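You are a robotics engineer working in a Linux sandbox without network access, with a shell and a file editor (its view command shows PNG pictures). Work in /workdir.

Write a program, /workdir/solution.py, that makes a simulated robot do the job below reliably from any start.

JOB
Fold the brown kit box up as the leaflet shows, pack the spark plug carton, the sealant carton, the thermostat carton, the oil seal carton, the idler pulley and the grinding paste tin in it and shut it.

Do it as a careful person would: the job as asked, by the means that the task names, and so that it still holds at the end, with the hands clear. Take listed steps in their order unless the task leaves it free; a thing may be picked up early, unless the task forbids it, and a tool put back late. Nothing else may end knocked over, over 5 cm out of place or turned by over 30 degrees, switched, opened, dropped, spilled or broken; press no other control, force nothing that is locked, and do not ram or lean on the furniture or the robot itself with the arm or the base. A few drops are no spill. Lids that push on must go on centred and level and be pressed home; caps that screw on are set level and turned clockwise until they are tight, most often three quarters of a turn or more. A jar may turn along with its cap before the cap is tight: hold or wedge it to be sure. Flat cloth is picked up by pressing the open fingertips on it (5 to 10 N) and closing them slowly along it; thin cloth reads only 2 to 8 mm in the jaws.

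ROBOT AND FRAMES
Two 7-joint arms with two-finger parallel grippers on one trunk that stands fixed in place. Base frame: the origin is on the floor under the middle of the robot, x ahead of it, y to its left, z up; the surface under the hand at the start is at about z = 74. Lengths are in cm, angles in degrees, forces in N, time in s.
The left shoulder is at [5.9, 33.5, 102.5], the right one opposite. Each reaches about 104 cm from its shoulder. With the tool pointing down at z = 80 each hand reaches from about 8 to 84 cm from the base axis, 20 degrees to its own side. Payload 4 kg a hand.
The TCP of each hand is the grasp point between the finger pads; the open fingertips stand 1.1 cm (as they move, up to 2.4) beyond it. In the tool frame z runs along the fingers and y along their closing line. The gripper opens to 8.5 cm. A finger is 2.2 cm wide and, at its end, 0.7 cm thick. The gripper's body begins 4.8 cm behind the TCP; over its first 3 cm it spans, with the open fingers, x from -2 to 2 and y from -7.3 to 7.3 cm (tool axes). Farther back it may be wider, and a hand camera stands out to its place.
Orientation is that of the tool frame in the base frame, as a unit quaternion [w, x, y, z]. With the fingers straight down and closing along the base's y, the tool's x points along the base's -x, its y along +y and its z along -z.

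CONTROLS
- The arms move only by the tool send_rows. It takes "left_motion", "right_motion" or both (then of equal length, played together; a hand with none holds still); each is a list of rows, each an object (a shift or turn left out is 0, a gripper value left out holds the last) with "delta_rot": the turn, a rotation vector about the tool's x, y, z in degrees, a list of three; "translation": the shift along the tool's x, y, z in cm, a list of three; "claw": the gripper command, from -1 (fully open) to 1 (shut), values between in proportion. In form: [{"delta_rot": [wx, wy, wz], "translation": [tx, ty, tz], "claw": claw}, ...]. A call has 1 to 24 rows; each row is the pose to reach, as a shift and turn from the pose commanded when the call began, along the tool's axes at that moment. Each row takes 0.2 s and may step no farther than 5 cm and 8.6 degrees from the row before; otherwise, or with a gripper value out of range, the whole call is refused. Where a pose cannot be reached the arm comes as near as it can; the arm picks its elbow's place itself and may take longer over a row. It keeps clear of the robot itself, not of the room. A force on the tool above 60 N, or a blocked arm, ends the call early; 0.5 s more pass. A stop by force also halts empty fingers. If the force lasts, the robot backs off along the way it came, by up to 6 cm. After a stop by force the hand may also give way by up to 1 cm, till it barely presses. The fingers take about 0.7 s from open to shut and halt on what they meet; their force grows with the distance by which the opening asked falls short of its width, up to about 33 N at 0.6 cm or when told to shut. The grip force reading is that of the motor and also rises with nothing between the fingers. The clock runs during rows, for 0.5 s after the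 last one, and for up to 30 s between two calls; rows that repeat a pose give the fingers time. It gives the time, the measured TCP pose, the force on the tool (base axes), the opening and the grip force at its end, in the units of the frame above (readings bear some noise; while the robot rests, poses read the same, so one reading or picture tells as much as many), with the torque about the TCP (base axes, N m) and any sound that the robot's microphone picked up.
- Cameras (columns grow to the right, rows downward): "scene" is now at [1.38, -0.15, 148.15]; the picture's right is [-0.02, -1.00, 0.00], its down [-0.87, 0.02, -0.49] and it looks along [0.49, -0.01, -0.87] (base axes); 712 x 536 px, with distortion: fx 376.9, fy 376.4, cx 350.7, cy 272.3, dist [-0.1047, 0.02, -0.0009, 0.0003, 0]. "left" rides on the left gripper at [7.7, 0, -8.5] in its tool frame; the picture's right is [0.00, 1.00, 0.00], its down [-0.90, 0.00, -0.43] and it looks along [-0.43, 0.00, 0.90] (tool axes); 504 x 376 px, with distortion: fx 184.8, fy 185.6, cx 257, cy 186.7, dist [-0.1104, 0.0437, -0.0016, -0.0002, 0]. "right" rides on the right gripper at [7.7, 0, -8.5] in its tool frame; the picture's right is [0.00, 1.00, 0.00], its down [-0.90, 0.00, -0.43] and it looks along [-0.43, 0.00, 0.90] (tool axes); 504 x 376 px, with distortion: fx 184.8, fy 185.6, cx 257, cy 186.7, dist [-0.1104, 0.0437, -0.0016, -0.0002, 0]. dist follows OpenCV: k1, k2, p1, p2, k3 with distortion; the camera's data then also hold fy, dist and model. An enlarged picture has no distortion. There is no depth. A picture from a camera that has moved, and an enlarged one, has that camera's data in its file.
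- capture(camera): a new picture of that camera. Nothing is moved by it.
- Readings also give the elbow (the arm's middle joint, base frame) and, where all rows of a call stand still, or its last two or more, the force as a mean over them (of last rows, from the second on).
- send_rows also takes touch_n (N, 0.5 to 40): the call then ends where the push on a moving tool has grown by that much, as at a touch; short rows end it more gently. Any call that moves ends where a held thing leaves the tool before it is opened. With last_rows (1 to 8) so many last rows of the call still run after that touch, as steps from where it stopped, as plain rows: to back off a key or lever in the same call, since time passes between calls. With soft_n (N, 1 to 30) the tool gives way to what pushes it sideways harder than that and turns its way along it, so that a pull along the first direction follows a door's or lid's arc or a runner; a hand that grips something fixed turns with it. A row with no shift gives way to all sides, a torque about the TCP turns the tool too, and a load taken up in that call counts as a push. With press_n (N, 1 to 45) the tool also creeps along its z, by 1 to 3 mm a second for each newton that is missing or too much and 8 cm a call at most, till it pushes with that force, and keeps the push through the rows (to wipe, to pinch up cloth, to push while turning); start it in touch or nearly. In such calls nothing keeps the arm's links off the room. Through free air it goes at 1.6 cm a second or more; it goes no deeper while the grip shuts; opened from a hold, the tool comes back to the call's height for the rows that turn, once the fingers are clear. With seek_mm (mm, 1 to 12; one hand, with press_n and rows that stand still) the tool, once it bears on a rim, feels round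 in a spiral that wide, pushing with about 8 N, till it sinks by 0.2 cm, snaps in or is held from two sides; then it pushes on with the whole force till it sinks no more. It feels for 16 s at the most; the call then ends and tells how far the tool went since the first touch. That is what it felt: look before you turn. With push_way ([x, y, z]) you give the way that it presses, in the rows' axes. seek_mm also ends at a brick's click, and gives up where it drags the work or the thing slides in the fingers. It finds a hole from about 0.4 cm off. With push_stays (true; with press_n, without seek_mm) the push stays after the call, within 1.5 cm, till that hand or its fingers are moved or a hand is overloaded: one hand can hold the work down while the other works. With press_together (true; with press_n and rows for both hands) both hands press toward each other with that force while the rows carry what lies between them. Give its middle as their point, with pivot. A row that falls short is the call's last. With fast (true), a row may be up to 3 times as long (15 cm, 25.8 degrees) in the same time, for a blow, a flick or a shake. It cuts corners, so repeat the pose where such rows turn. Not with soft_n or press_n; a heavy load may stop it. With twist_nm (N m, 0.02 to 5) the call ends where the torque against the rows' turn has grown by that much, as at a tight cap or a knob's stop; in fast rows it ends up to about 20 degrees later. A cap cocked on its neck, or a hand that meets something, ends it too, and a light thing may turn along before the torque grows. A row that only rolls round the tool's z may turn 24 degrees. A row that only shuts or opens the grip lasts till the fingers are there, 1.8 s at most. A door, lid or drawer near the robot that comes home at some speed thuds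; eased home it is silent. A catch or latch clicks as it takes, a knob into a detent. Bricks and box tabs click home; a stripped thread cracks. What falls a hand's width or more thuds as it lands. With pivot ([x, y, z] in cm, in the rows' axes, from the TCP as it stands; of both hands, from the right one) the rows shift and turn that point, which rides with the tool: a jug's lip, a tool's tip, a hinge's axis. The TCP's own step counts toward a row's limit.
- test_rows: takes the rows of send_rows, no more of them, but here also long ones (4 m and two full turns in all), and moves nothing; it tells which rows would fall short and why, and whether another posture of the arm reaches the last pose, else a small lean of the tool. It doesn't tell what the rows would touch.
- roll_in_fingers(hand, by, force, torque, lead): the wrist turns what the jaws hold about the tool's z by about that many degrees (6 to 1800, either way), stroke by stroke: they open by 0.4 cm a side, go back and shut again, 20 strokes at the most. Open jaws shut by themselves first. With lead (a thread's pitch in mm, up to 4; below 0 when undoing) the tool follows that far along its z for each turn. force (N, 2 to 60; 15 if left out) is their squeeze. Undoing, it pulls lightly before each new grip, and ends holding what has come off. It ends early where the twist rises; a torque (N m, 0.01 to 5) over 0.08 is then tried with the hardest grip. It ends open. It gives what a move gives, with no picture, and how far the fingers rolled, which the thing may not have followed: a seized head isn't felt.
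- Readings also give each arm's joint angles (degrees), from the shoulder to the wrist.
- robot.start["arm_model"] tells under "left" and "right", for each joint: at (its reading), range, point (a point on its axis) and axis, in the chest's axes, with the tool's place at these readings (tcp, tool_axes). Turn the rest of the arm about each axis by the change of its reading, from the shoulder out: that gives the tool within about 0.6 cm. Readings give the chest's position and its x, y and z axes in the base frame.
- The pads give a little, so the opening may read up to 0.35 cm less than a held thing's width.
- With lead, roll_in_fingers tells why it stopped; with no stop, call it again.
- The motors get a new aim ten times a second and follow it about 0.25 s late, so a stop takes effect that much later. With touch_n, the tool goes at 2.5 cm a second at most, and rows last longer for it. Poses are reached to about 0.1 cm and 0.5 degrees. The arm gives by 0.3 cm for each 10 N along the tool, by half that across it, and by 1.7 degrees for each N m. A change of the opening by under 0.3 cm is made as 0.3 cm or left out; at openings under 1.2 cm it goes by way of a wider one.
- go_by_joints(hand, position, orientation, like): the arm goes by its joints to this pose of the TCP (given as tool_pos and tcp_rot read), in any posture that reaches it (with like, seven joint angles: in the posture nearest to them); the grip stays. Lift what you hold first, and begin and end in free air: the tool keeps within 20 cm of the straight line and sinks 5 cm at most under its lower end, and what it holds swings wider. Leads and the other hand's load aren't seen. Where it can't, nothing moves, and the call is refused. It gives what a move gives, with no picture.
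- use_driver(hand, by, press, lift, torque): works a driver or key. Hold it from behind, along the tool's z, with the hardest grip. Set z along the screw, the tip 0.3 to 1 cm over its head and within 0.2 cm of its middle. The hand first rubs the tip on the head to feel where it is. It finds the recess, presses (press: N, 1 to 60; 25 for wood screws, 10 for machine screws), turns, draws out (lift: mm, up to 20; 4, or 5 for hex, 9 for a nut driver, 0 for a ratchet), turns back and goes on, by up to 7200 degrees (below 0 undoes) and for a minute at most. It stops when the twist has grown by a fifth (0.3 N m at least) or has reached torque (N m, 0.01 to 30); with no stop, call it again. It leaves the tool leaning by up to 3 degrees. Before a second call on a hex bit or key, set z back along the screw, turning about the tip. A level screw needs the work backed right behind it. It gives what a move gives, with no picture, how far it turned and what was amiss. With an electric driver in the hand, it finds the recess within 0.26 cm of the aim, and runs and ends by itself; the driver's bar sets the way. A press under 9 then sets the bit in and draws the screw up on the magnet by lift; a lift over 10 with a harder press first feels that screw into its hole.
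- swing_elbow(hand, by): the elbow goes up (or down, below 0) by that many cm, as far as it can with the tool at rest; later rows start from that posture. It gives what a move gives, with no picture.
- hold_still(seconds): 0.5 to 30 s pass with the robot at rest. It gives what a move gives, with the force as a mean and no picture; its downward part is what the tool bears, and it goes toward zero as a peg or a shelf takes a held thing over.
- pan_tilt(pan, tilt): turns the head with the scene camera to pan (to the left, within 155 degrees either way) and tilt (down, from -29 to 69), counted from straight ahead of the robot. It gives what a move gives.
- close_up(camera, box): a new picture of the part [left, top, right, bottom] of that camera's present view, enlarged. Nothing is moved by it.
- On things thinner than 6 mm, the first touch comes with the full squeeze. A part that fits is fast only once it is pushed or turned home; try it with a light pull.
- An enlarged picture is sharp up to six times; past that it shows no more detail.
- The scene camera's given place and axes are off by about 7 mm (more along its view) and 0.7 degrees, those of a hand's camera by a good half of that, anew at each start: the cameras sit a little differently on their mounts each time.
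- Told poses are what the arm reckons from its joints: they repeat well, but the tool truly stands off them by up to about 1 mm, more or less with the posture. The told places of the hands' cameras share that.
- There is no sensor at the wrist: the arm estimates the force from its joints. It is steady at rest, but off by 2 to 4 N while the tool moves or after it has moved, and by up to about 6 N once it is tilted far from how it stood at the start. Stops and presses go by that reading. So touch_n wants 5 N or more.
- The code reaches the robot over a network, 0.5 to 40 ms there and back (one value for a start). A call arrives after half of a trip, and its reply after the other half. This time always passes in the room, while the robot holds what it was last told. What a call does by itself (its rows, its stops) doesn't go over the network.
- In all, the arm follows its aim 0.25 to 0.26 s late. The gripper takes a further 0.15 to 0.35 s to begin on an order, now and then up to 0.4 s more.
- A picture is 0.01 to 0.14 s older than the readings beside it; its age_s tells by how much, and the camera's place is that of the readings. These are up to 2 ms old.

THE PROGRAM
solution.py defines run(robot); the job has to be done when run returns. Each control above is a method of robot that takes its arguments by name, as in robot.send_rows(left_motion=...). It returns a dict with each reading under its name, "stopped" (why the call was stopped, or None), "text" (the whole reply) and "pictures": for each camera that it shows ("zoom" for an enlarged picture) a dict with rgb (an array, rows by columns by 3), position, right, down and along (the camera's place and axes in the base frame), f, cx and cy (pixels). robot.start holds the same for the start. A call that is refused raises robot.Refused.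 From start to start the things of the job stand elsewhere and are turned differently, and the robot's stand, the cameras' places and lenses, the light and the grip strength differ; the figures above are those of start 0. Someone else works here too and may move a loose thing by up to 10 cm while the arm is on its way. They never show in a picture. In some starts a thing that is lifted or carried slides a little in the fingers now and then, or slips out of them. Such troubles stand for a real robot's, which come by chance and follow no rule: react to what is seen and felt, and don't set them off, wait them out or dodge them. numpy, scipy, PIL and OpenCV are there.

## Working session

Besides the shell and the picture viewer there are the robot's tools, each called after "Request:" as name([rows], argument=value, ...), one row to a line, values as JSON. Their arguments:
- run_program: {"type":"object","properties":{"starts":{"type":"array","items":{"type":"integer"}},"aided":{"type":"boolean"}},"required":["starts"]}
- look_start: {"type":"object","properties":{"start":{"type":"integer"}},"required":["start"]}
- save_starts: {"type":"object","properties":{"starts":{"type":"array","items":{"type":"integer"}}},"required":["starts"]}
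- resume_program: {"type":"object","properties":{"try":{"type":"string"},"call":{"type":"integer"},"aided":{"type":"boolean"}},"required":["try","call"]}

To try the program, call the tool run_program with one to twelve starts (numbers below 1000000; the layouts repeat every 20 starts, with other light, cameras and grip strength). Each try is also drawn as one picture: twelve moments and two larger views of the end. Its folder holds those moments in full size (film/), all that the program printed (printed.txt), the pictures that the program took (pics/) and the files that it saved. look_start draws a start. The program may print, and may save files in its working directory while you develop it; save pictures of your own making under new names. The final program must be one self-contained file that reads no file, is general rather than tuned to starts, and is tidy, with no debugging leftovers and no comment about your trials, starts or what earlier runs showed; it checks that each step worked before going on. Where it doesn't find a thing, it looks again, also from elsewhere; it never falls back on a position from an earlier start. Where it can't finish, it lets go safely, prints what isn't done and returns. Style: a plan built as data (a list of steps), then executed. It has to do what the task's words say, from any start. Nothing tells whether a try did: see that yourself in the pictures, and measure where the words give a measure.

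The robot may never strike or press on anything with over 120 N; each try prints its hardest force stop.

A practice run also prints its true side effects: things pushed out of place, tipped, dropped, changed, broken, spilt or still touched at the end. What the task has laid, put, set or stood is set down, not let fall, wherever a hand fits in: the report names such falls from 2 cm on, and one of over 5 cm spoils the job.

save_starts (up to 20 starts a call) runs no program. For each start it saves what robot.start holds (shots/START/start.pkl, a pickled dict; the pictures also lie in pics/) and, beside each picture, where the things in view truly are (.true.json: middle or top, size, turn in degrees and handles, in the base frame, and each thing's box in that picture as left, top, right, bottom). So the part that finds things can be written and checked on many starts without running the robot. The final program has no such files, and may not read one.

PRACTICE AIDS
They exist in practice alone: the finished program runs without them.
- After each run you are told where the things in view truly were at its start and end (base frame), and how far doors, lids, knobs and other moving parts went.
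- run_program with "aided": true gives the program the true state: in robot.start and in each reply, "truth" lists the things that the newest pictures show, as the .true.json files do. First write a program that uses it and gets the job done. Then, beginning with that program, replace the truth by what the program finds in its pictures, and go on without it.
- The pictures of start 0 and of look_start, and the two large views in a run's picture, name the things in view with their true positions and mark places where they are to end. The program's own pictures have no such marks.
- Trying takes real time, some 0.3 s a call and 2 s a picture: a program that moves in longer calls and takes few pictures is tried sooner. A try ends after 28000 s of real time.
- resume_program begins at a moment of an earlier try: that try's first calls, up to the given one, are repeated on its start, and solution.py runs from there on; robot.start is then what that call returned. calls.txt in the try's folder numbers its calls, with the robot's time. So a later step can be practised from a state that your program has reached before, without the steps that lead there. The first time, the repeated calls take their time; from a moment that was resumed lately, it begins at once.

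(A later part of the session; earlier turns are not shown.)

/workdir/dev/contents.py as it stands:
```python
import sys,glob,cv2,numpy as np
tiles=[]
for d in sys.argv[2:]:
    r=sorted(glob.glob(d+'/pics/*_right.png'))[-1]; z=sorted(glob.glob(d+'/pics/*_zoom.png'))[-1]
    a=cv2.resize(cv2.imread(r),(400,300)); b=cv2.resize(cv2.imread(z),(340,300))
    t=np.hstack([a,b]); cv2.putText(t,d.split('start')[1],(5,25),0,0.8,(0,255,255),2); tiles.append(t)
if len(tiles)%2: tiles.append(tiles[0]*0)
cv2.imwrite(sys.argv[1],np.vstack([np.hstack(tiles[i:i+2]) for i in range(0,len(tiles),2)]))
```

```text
truly, parts that move: brown kit box lid flap turns from 90 (shut) to 0 (open) degrees: 0 at the start, -2.2 to 114.4 on the way, 87 at the end; brown kit box lid turns from 90 (shut) to 0 (open) degrees: 0 at the start, -0.8 to 93 on the way, 93 at the end; brown kit box inner wall turns from 90 (shut) to 0 (open) degrees: -0 at the start, -0 to 130.5 on the way, 96.3 at the end; brown kit box left front ear turns from 90 (shut) to 0 (open) degrees: -0 at the start, -77.5 to 159.7 on the way, 89.6 at the end; brown kit box wall top turns from 90 (shut) to 0 (open) degrees: -0 at the start, -0 to 83.1 on the way, 82.9 at the end; brown kit box left lid wing turns from 90 (shut) to 0 (open) degrees: 0 at the start, 0 to 159.6 on the way, 90.1 at the end; brown kit box front wall turns from 90 (shut) to 0 (open) degrees: -0 at the start, -0.1 to 90.5 on the way, 89.5 at the end; brown kit box right lid wing turns from 90 (shut) to 0 (open) degrees: 0 at the start, 0 to 161.6 on the way, 91.4 at the end
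pack the grinding paste tin: the fingers hold 2.6 cm, which is not the grinding paste tin
The box is folded, packed and shut.

start 236: the program ran to its end; ended at 636 s after 319 calls; force stops 0; side effects: none; picture: runs/118_start236/film.png
truly, at the start (base frame, cm): brown kit box middle [64.0, -15.6, 74.1], turned 5.0 degrees; spark plug carton middle [50.0, 26.3, 75.2], turned 63.0 degrees; brown kit box inside top [64.0, -15.5, 74.3], turned 5.0 degrees; sealant carton middle [63.5, 25.0, 75.1], turned -12.0 degrees; thermostat carton middle [53.6, -53.8, 75.4], turned -66.0 degrees; oil seal carton middle [51.3, -42.4, 74.9], turned 133.0 degrees; idler pulley middle [66.3, -43.6, 75.2], turned -29.0 degrees; grinding paste tin middle [49.5, 37.5, 75.2], turned -41.0 degrees; brown kit box left lid wing middle [49.9, 4.7, 74.1], turned to 0.0 degrees (shut 90.0, open 0.0); brown kit box left front ear middle [51.7, -27.5, 74.1], turned to -0.0 degrees (shut 90.0, open 0.0); brown kit box inner wall middle [65.5, -32.3, 74.1], turned to -0.0 degrees (shut 90.0, open 0.0); brown kit box wall top middle [65.3, -29.4, 74.1], turned to -0.0 degrees (shut 90.0, open 0.0); brown kit box front wall middle [65.0, -26.4, 74.1], turned to -0.0 degrees (shut 90.0, open 0.0); brown kit box lid flap middle [61.2, 15.2, 74.1], turned to 0.0 degrees (shut 90.0, open 0.0); brown kit box left back ear middle [49.8, -6.1, 74.1], turned to 0.0 degrees (shut 90.0, open 0.0); brown kit box lid middle [62.1, 5.4, 74.1], turned to 0.0 degrees (shut 90.0, open 0.0)
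truly, at the end (base frame, cm): brown kit box middle [56.4, -14.9, 74.1], turned 1.0 degrees; brown kit box wall top middle [56.5, -22.7, 79.5], turned to 83.3 degrees (shut 90.0, open 0.0); brown kit box front wall middle [56.5, -23.0, 76.8], turned to 89.5 degrees (shut 90.0, open 0.0); brown kit box inner wall middle [56.5, -22.3, 76.9], turned to 95.8 degrees (shut 90.0, open 0.0); brown kit box lid flap middle [56.5, -21.9, 76.9], turned to 86.5 degrees (shut 90.0, open 0.0); brown kit box left front ear middle [48.8, -22.8, 76.8], turned to 89.6 degrees (shut 90.0, open 0.0); brown kit box lid middle [56.4, -14.2, 79.3], turned to 93.4 degrees (shut 90.0, open 0.0); brown kit box right lid wing middle [66.6, -14.3, 77.2], turned to 90.7 degrees (shut 90.0, open 0.0); brown kit box left lid wing middle [46.2, -14.6, 77.2], turned to 90.4 degrees (shut 90.0, open 0.0); brown kit box right side middle [67.1, -14.7, 76.8], turned to 89.5 degrees (shut 90.0, open 0.0); brown kit box left side middle [45.7, -15.0, 76.8], turned to 89.5 degrees (shut 90.0, open 0.0); brown kit box back wall middle [56.3, -6.6, 76.8], turned to 87.8 degrees (shut 90.0, open 0.0); brown kit box left back ear middle [48.5, -7.1, 76.8], turned to 89.5 degrees (shut 90.0, open 0.0); short boot middle [53.8, -70.2, 74.9], turned -180.0 degrees; short boot middle [41.8, -73.7, 74.9], turned 0.0 degrees; leaflet middle [94.2, -2.2, 87.3], turned -98.0 degrees
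truly, parts that move: brown kit box left lid wing turns from 90 (shut) to 0 (open) degrees: 0 at the start, 0 to 161.1 on the way, 90.4 at the end; brown kit box left front ear turns from 90 (shut) to 0 (open) degrees: -0 at the start, -76.8 to 159.9 on the way, 89.6 at the end; brown kit box inner wall turns from 90 (shut) to 0 (open) degrees: -0 at the start, -0 to 128.7 on the way, 95.8 at the end; brown kit box wall top turns from 90 (shut) to 0 (open) degrees: -0 at the start, -0 to 83.6 on the way, 83.3 at the end; brown kit box front wall turns from 90 (shut) to 0 (open) degrees: -0 at the start, -0.1 to 90.5 on the way, 89.5 at the end; brown kit box lid flap turns from 90 (shut) to 0 (open) degrees: 0 at the start, -1.2 to 116.6 on the way, 86.5 at the end; brown kit box left back ear turns from 90 (shut) to 0 (open) degrees: 0 at the start, -76.7 to 158.7 on the way, 89.5 at the end; brown kit box lid turns from 90 (shut) to 0 (open) degrees: 0 at the start, -0.9 to 93.4 on the way, 93.4 at the end
The box is folded, packed and shut.

start 237: the program ran to its end; ended at 723 s after 363 calls; force stops 0; side effects: none; picture: runs/118_start237/film.png
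truly, at the start (base frame, cm): brown kit box middle [57.2, -3.2, 74.1], turned -17.0 degrees; spark plug carton middle [57.5, 33.7, 75.2], turned 176.0 degrees; brown kit box inside top [57.2, -3.1, 74.3], turned -17.0 degrees; sealant carton middle [54.2, 44.5, 75.1], turned -112.0 degrees; thermostat carton middle [54.4, -34.4, 75.4], turned 141.0 degrees; oil seal carton middle [72.4, -26.3, 74.9], turned 57.0 degrees; idler pulley middle [80.9, -28.1, 75.2], turned 97.0 degrees; grinding paste tin middle [66.3, 46.8, 75.2], turned 40.0 degrees; brown kit box inner wall middle [52.3, -19.2, 74.1], turned to -0.0 degrees (shut 90.0, open 0.0); brown kit box wall top middle [53.1, -16.4, 74.1], turned to -0.0 degrees (shut 90.0, open 0.0); brown kit box front wall middle [54.0, -13.6, 74.1], turned to -0.0 degrees (shut 90.0, open 0.0); brown kit box left front ear middle [41.3, -9.6, 74.1], turned to -0.0 degrees (shut 90.0, open 0.0); brown kit box right front ear middle [66.7, -17.4, 74.1], turned to -0.0 degrees (shut 90.0, open 0.0); brown kit box left lid wing middle [51.8, 20.9, 74.1], turned to 0.0 degrees (shut 90.0, open 0.0); brown kit box left side middle [44.5, 0.7, 74.1], turned to 0.0 degrees (shut 90.0, open 0.0); brown kit box left back ear middle [47.6, 11.0, 74.1], turned to 0.0 degrees (shut 90.0, open 0.0)
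truly, at the end (base frame, cm): brown kit box middle [56.4, -4.6, 74.1], turned 2.0 degrees; brown kit box wall top middle [56.6, -12.4, 79.5], turned to 84.7 degrees (shut 90.0, open 0.0); brown kit box front wall middle [56.7, -12.8, 76.8], turned to 89.5 degrees (shut 90.0, open 0.0); brown kit box inner wall middle [56.6, -12.0, 76.9], turned to 94.5 degrees (shut 90.0, open 0.0); brown kit box lid flap middle [56.6, -11.7, 77.0], turned to 87.9 degrees (shut 90.0, open 0.0); brown kit box left front ear middle [48.9, -12.7, 76.8], turned to 89.6 degrees (shut 90.0, open 0.0); brown kit box lid middle [56.4, -4.0, 79.3], turned to 92.1 degrees (shut 90.0, open 0.0); brown kit box left lid wing middle [46.2, -4.6, 77.3], turned to 89.9 degrees (shut 90.0, open 0.0); brown kit box right lid wing middle [66.5, -3.9, 77.3], turned to 91.8 degrees (shut 90.0, open 0.0); brown kit box left side middle [45.7, -4.9, 76.8], turned to 89.4 degrees (shut 90.0, open 0.0); brown kit box right side middle [67.1, -4.2, 76.8], turned to 89.4 degrees (shut 90.0, open 0.0); brown kit box back wall middle [56.1, 3.6, 76.8], turned to 88.8 degrees (shut 90.0, open 0.0); brown kit box left back ear middle [48.4, 3.0, 76.8], turned to 89.5 degrees (shut 90.0, open 0.0); short boot middle [58.7, -60.2, 74.9], turned -180.0 degrees; short boot middle [46.8, -63.7, 74.9], turned 0.0 degrees
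truly, parts that move: brown kit box inner wall turns from 90 (shut) to 0 (open) degrees: -0 at the start, -0 to 126.2 on the way, 94.5 at the end; brown kit box wall top turns from 90 (shut) to 0 (open) degrees: -0 at the start, -0 to 84.9 on the way, 84.7 at the end; brown kit box front wall turns from 90 (shut) to 0 (open) degrees: -0 at the start, -0.1 to 90.5 on the way, 89.5 at the end; brown kit box left front ear turns from 90 (shut) to 0 (open) degrees: -0 at the start, -77.3 to 159.1 on the way, 89.6 at the end; brown kit box right front ear turns from 90 (shut) to 0 (open) degrees: -0 at the start, -76.1 to 158.2 on the way, 89.6 at the end; brown kit box left lid wing turns from 90 (shut) to 0 (open) degrees: 0 at the start, 0 to 159.2 on the way, 89.9 at the end; brown kit box left side turns from 90 (shut) to 0 (open) degrees: 0 at the start, 0 to 160.8 on the way, 89.4 at the end; brown kit box left back ear turns from 90 (shut) to 0 (open) degrees: 0 at the start, -77.3 to 158.7 on the way, 89.5 at the end
pack the grinding paste tin: the fingers hold 0.0 cm, which is not the grinding paste tin
The box is folded, packed and shut.

start 238: the program ran to its end; ended at 715 s after 368 calls; force stops 0; side effects: none; picture: runs/118_start238/film.png
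truly, at the start (base frame, cm): brown kit box middle [59.2, -15.2, 74.1], turned 3.0 degrees; spark plug carton middle [66.8, 23.4, 75.2], turned -100.0 degrees; brown kit box inside top [59.2, -15.1, 74.3], turned 3.0 degrees; sealant carton middle [77.7, 19.1, 75.1], turned -153.0 degrees; thermostat carton middle [57.8, -60.2, 75.4], turned -71.0 degrees; oil seal carton middle [59.2, -44.7, 74.9], turned -124.0 degrees; idler pulley middle [81.6, -49.3, 75.2], turned 38.0 degrees; grinding paste tin middle [57.4, 25.8, 75.2], turned 67.0 degrees; brown kit box left front ear middle [46.6, -26.8, 74.1], turned to -0.0 degrees (shut 90.0, open 0.0); brown kit box inner wall middle [60.2, -32.0, 74.1], turned to -0.0 degrees (shut 90.0, open 0.0); brown kit box wall top middle [60.0, -29.0, 74.1], turned to -0.0 degrees (shut 90.0, open 0.0); brown kit box front wall middle [59.9, -26.0, 74.1], turned to -0.0 degrees (shut 90.0, open 0.0); brown kit box left side middle [45.9, -16.1, 74.1], turned to 0.0 degrees (shut 90.0, open 0.0); brown kit box left lid wing middle [45.7, 5.4, 74.1], turned to 0.0 degrees (shut 90.0, open 0.0); brown kit box lid flap middle [57.3, 15.7, 74.1], turned to 0.0 degrees (shut 90.0, open 0.0); brown kit box lid middle [57.9, 5.8, 74.1], turned to 0.0 degrees (shut 90.0, open 0.0)
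truly, at the end (base frame, cm): brown kit box middle [56.8, -16.0, 74.1], turned 2.0 degrees; brown kit box wall top middle [57.0, -23.8, 79.5], turned to 80.2 degrees (shut 90.0, open 0.0); brown kit box front wall middle [57.0, -24.2, 76.8], turned to 89.5 degrees (shut 90.0, open 0.0); brown kit box inner wall middle [57.0, -23.5, 77.0], turned to 98.9 degrees (shut 90.0, open 0.0); brown kit box lid flap middle [57.0, -23.0, 76.9], turned to 86.8 degrees (shut 90.0, open 0.0); brown kit box left front ear middle [49.3, -24.0, 76.8], turned to 89.6 degrees (shut 90.0, open 0.0); brown kit box lid middle [56.8, -15.3, 79.3], turned to 93.1 degrees (shut 90.0, open 0.0); brown kit box left lid wing middle [46.6, -15.9, 77.3], turned to 89.7 degrees (shut 90.0, open 0.0); brown kit box left side middle [46.1, -16.3, 76.8], turned to 89.4 degrees (shut 90.0, open 0.0); brown kit box right lid wing middle [66.9, -15.3, 77.3], turned to 91.0 degrees (shut 90.0, open 0.0); brown kit box right side middle [67.4, -15.7, 76.8], turned to 89.4 degrees (shut 90.0, open 0.0); brown kit box back wall middle [56.5, -7.7, 76.8], turned to 88.0 degrees (shut 90.0, open 0.0); brown kit box left back ear middle [48.8, -8.4, 76.8], turned to 89.5 degrees (shut 90.0, open 0.0); short boot middle [58.8, -75.2, 74.9], turned -180.0 degrees; leaflet middle [97.1, -21.9, 87.3], turned -98.0 degrees; short boot middle [46.8, -78.7, 74.9], turned 0.0 degrees
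truly, parts that move: brown kit box left front ear turns from 90 (shut) to 0 (open) degrees: -0 at the start, -77.7 to 158.8 on the way, 89.6 at the end; brown kit box inner wall turns from 90 (shut) to 0 (open) degrees: -0 at the start, -0 to 136.7 on the way, 98.9 at the end; brown kit box wall top turns from 90 (shut) to 0 (open) degrees: -0 at the start, -0 to 80.7 on the way, 80.2 at the end; brown kit box front wall turns from 90 (shut) to 0 (open) degrees: -0 at the start, -0.1 to 90.5 on the way, 89.5 at the end; brown kit box left side turns from 90 (shut) to 0 (open) degrees: 0 at the start, 0 to 160.8 on the way, 89.4 at the end; brown kit box left lid wing turns from 90 (shut) to 0 (open) degrees: 0 at the start, 0 to 158.6 on the way, 89.7 at the end; brown kit box lid flap turns from 90 (shut) to 0 (open) degrees: 0 at the start, -1.5 to 115.4 on the way, 86.8 at the end; brown kit box lid turns from 90 (shut) to 0 (open) degrees: 0 at the start, -1 to 93.1 on the way, 93.1 at the end
pack the thermostat carton: stopped in row 6 (right hand): the held thing left the tool; the commanded pose is now the measured one
pack the thermostat carton: stopped in row 5 (right hand): the held thing left the tool; the commanded pose is now the measured one
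The box is folded, packed and shut.

start 239: the program ran to its end; ended at 660 s after 331 calls; force stops 0; side effects: none; picture: runs/118_start239/film.png
truly, at the start (base frame, cm): brown kit box middle [54.2, -25.7, 74.1], turned 7.0 degrees; spark plug carton middle [71.6, 24.4, 75.2], turned 169.0 degrees; brown kit box inside top [54.2, -25.5, 74.3], turned 7.0 degrees; sealant carton middle [58.5, 17.1, 75.1], turned 33.0 degrees; thermostat carton middle [69.5, -53.6, 75.4], turned 145.0 degrees; oil seal carton middle [46.5, -56.5, 74.9], turned 161.0 degrees; idler pulley middle [59.3, -52.8, 75.2], turned 126.0 degrees; grinding paste tin middle [47.5, 26.3, 75.2], turned 91.0 degrees; brown kit box inner wall middle [56.2, -42.3, 74.1], turned to -0.0 degrees (shut 90.0, open 0.0); brown kit box left front ear middle [42.3, -38.0, 74.1], turned to -0.0 degrees (shut 90.0, open 0.0); brown kit box wall top middle [55.9, -39.4, 74.1], turned to -0.0 degrees (shut 90.0, open 0.0); brown kit box lid flap middle [50.4, 5.0, 74.1], turned to 0.0 degrees (shut 90.0, open 0.0); brown kit box lid middle [51.6, -4.7, 74.1], turned to 0.0 degrees (shut 90.0, open 0.0); brown kit box front wall middle [55.5, -36.5, 74.1], turned to -0.0 degrees (shut 90.0, open 0.0); brown kit box right lid wing middle [63.7, -2.9, 74.1], turned to 0.0 degrees (shut 90.0, open 0.0); brown kit box back wall middle [52.9, -15.0, 74.1], turned to -0.0 degrees (shut 90.0, open 0.0)
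truly, at the end (base frame, cm): brown kit box middle [53.4, -15.9, 74.1], turned 5.0 degrees; brown kit box wall top middle [54.1, -23.8, 79.5], turned to 81.8 degrees (shut 90.0, open 0.0); brown kit box front wall middle [54.1, -24.1, 76.8], turned to 89.5 degrees (shut 90.0, open 0.0); brown kit box inner wall middle [54.0, -23.4, 76.9], turned to 97.3 degrees (shut 90.0, open 0.0); brown kit box lid flap middle [54.0, -22.9, 77.0], turned to 87.1 degrees (shut 90.0, open 0.0); brown kit box left front ear middle [46.4, -24.4, 76.8], turned to 89.6 degrees (shut 90.0, open 0.0); brown kit box lid middle [53.3, -15.3, 79.3], turned to 92.8 degrees (shut 90.0, open 0.0); brown kit box right lid wing middle [63.4, -14.7, 77.3], turned to 92.0 degrees (shut 90.0, open 0.0); brown kit box left lid wing middle [43.2, -16.5, 77.3], turned to 90.9 degrees (shut 90.0, open 0.0); brown kit box right side middle [64.0, -15.0, 76.8], turned to 89.4 degrees (shut 90.0, open 0.0); brown kit box left side middle [42.8, -16.9, 76.8], turned to 89.4 degrees (shut 90.0, open 0.0); brown kit box back wall middle [52.7, -7.7, 76.8], turned to 88.2 degrees (shut 90.0, open 0.0); brown kit box left back ear middle [45.0, -8.8, 76.8], turned to 89.5 degrees (shut 90.0, open 0.0); leaflet middle [85.6, -29.0, 87.3], turned -88.0 degrees; short boot middle [53.7, -80.2, 74.9], turned -180.0 degrees
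truly, parts that move: brown kit box inner wall turns from 90 (shut) to 0 (open) degrees: -0 at the start, -0 to 126.7 on the way, 97.3 at the end; brown kit box left front ear turns from 90 (shut) to 0 (open) degrees: -0 at the start, -78.7 to 159.3 on the way, 89.6 at the end; brown kit box wall top turns from 90 (shut) to 0 (open) degrees: -0 at the start, -0 to 82.1 on the way, 81.8 at the end; brown kit box lid flap turns from 90 (shut) to 0 (open) degrees: 0 at the start, -1.8 to 115.7 on the way, 87.1 at the end; brown kit box lid turns from 90 (shut) to 0 (open) degrees: 0 at the start, -0.9 to 92.8 on the way, 92.8 at the end; brown kit box front wall turns from 90 (shut) to 0 (open) degrees: -0 at the start, -0.1 to 90.5 on the way, 89.5 at the end; brown kit box right lid wing turns from 90 (shut) to 0 (open) degrees: 0 at the start, 0 to 162.6 on the way, 92 at the end; brown kit box back wall turns from 90 (shut) to 0 (open) degrees: -0 at the start, -0.1 to 90.5 on the way, 88.2 at the end
The box is folded, packed and shut.
```

```bash
cd /workdir; cmp solution.py dev/final_117.py && echo same; ls runs | tail -25; python3 dev/contents.py /tmp/a.png runs/118_start23*; wc solution.py
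```

```text
same
115_start219
116_start363
116_start367
116_start377
116_start379
117_start220
117_start221
117_start222
117_start223
117_start224
117_start225
117_start226
117_start227
117_start228
117_start229
118_start230
118_start231
118_start232
118_start233
118_start234
118_start235
118_start236
118_start237
118_start238
118_start239
 1841 11148 88411 solution.py
```

View /tmp/a.png

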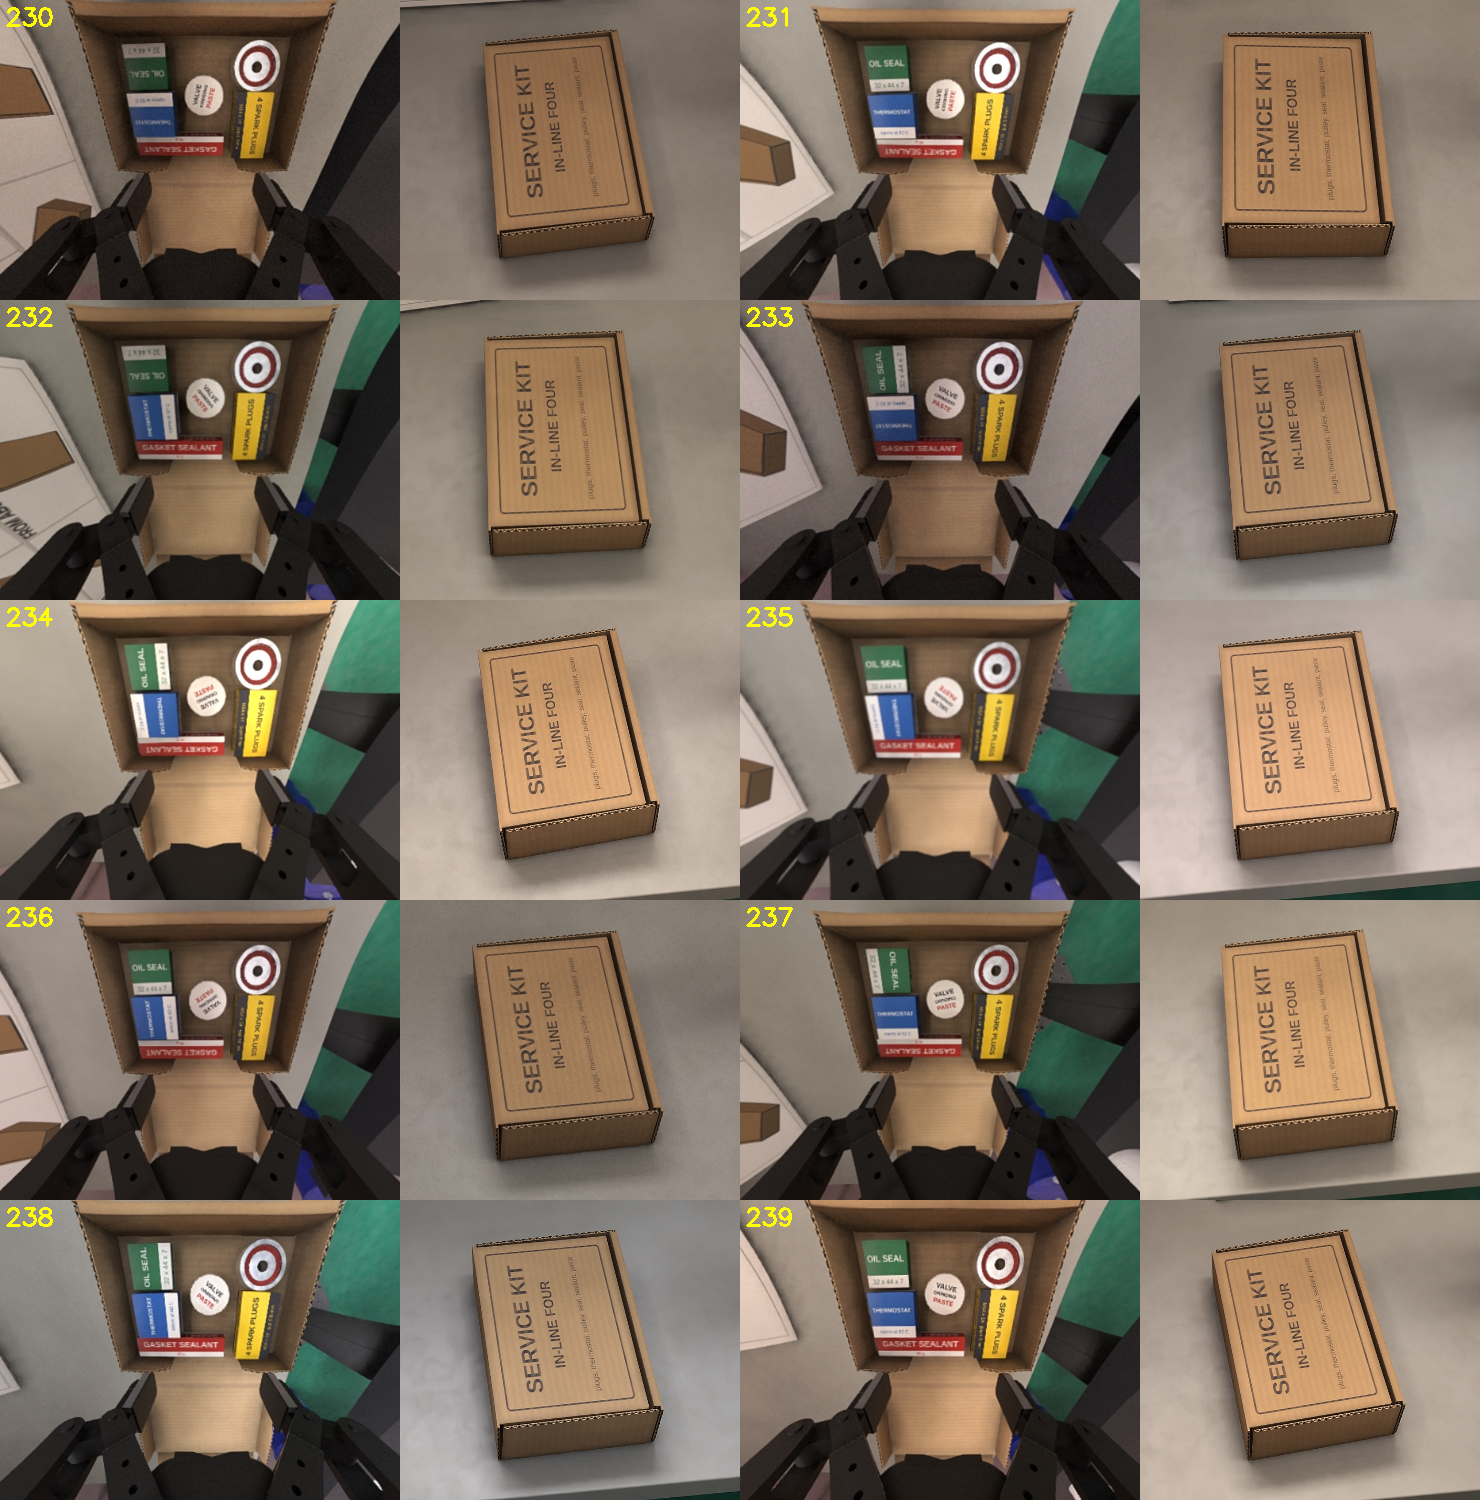

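```bash
cd /workdir; for d in runs/117_start2* runs/118_start2*; do echo "== $d"; cat $d/printed.txt | cut -c1-200; done; ls runs/118_start230; cat dev/contents.py
```

```text
== runs/117_start220
The box is folded, packed and shut.
== runs/117_start221
The box is folded, packed and shut.
== runs/117_start222
pack the sealant carton: stopped in row 9 (left hand): the held thing left the tool; the commanded pose is now the measured one
The box is folded, packed and shut.
== runs/117_start223
clear the way: stopped in row 11 (left hand): the held thing left the tool; the commanded pose is now the measured one
clear the way: stopped in row 5 (left hand): the held thing left the tool; the commanded pose is now the measured one
pack the thermostat carton: stopped in row 5 (right hand): the held thing left the tool; the commanded pose is now the measured one
The box is folded, packed and shut.
== runs/117_start224
The box is folded, packed and shut.
== runs/117_start225
clear the way: stopped in row 6 (left hand): the held thing left the tool; the commanded pose is now the measured one
pack the idler pulley: stopped in row 9 (right hand): the held thing left the tool; the commanded pose is now the measured one
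The box is folded, packed and shut.
== runs/117_start226
pack the sealant carton: the fingers hold 0.0 cm, which is not the sealant carton
The box is folded, packed and shut.
== runs/117_start227
The box is folded, packed and shut.
== runs/117_start228
The box is folded, packed and shut.
== runs/117_start229
The box is folded, packed and shut.
== runs/118_start230
The box is folded, packed and shut.
== runs/118_start231
raise the first side wall: the near wall stands at 4 degrees
The box is folded, packed and shut.
== runs/118_start232
The box is folded, packed and shut.
== runs/118_start233
The box is folded, packed and shut.
== runs/118_start234
The box is folded, packed and shut.
== runs/118_start235
pack the grinding paste tin: the fingers hold 2.6 cm, which is not the grinding paste tin
The box is folded, packed and shut.
== runs/118_start236
The box is folded, packed and shut.
== runs/118_start237
pack the grinding paste tin: the fingers hold 0.0 cm, which is not the grinding paste tin
The box is folded, packed and shut.
== runs/118_start238
pack the thermostat carton: stopped in row 6 (right hand): the held thing left the tool; the commanded pose is now the measured one
pack the thermostat carton: stopped in row 5 (right hand): the held thing left the tool; the commanded pose is now the measured one
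The box is folded, packed and shut.
== runs/118_start239
The box is folded, packed and shut.
calls.txt
film
film.png
pics
printed.txt
solution.py
import sys,glob,cv2,numpy as np
tiles=[]
for d in sys.argv[2:]:
    r=sorted(glob.glob(d+'/pics/*_right.png'))[-1]; z=sorted(glob.glob(d+'/pics/*_zoom.png'))[-1]
    a=cv2.resize(cv2.imread(r),(400,300)); b=cv2.resize(cv2.imread(z),(340,300))
    t=np.hstack([a,b]); cv2.putText(t,d.split('start')[1],(5,25),0,0.8,(0,255,255),2); tiles.append(t)
if len(tiles)%2: tiles.append(tiles[0]*0)
cv2.imwrite(sys.argv[1],np.vstack([np.hstack(tiles[i:i+2]) for i in range(0,len(tiles),2)]))
```

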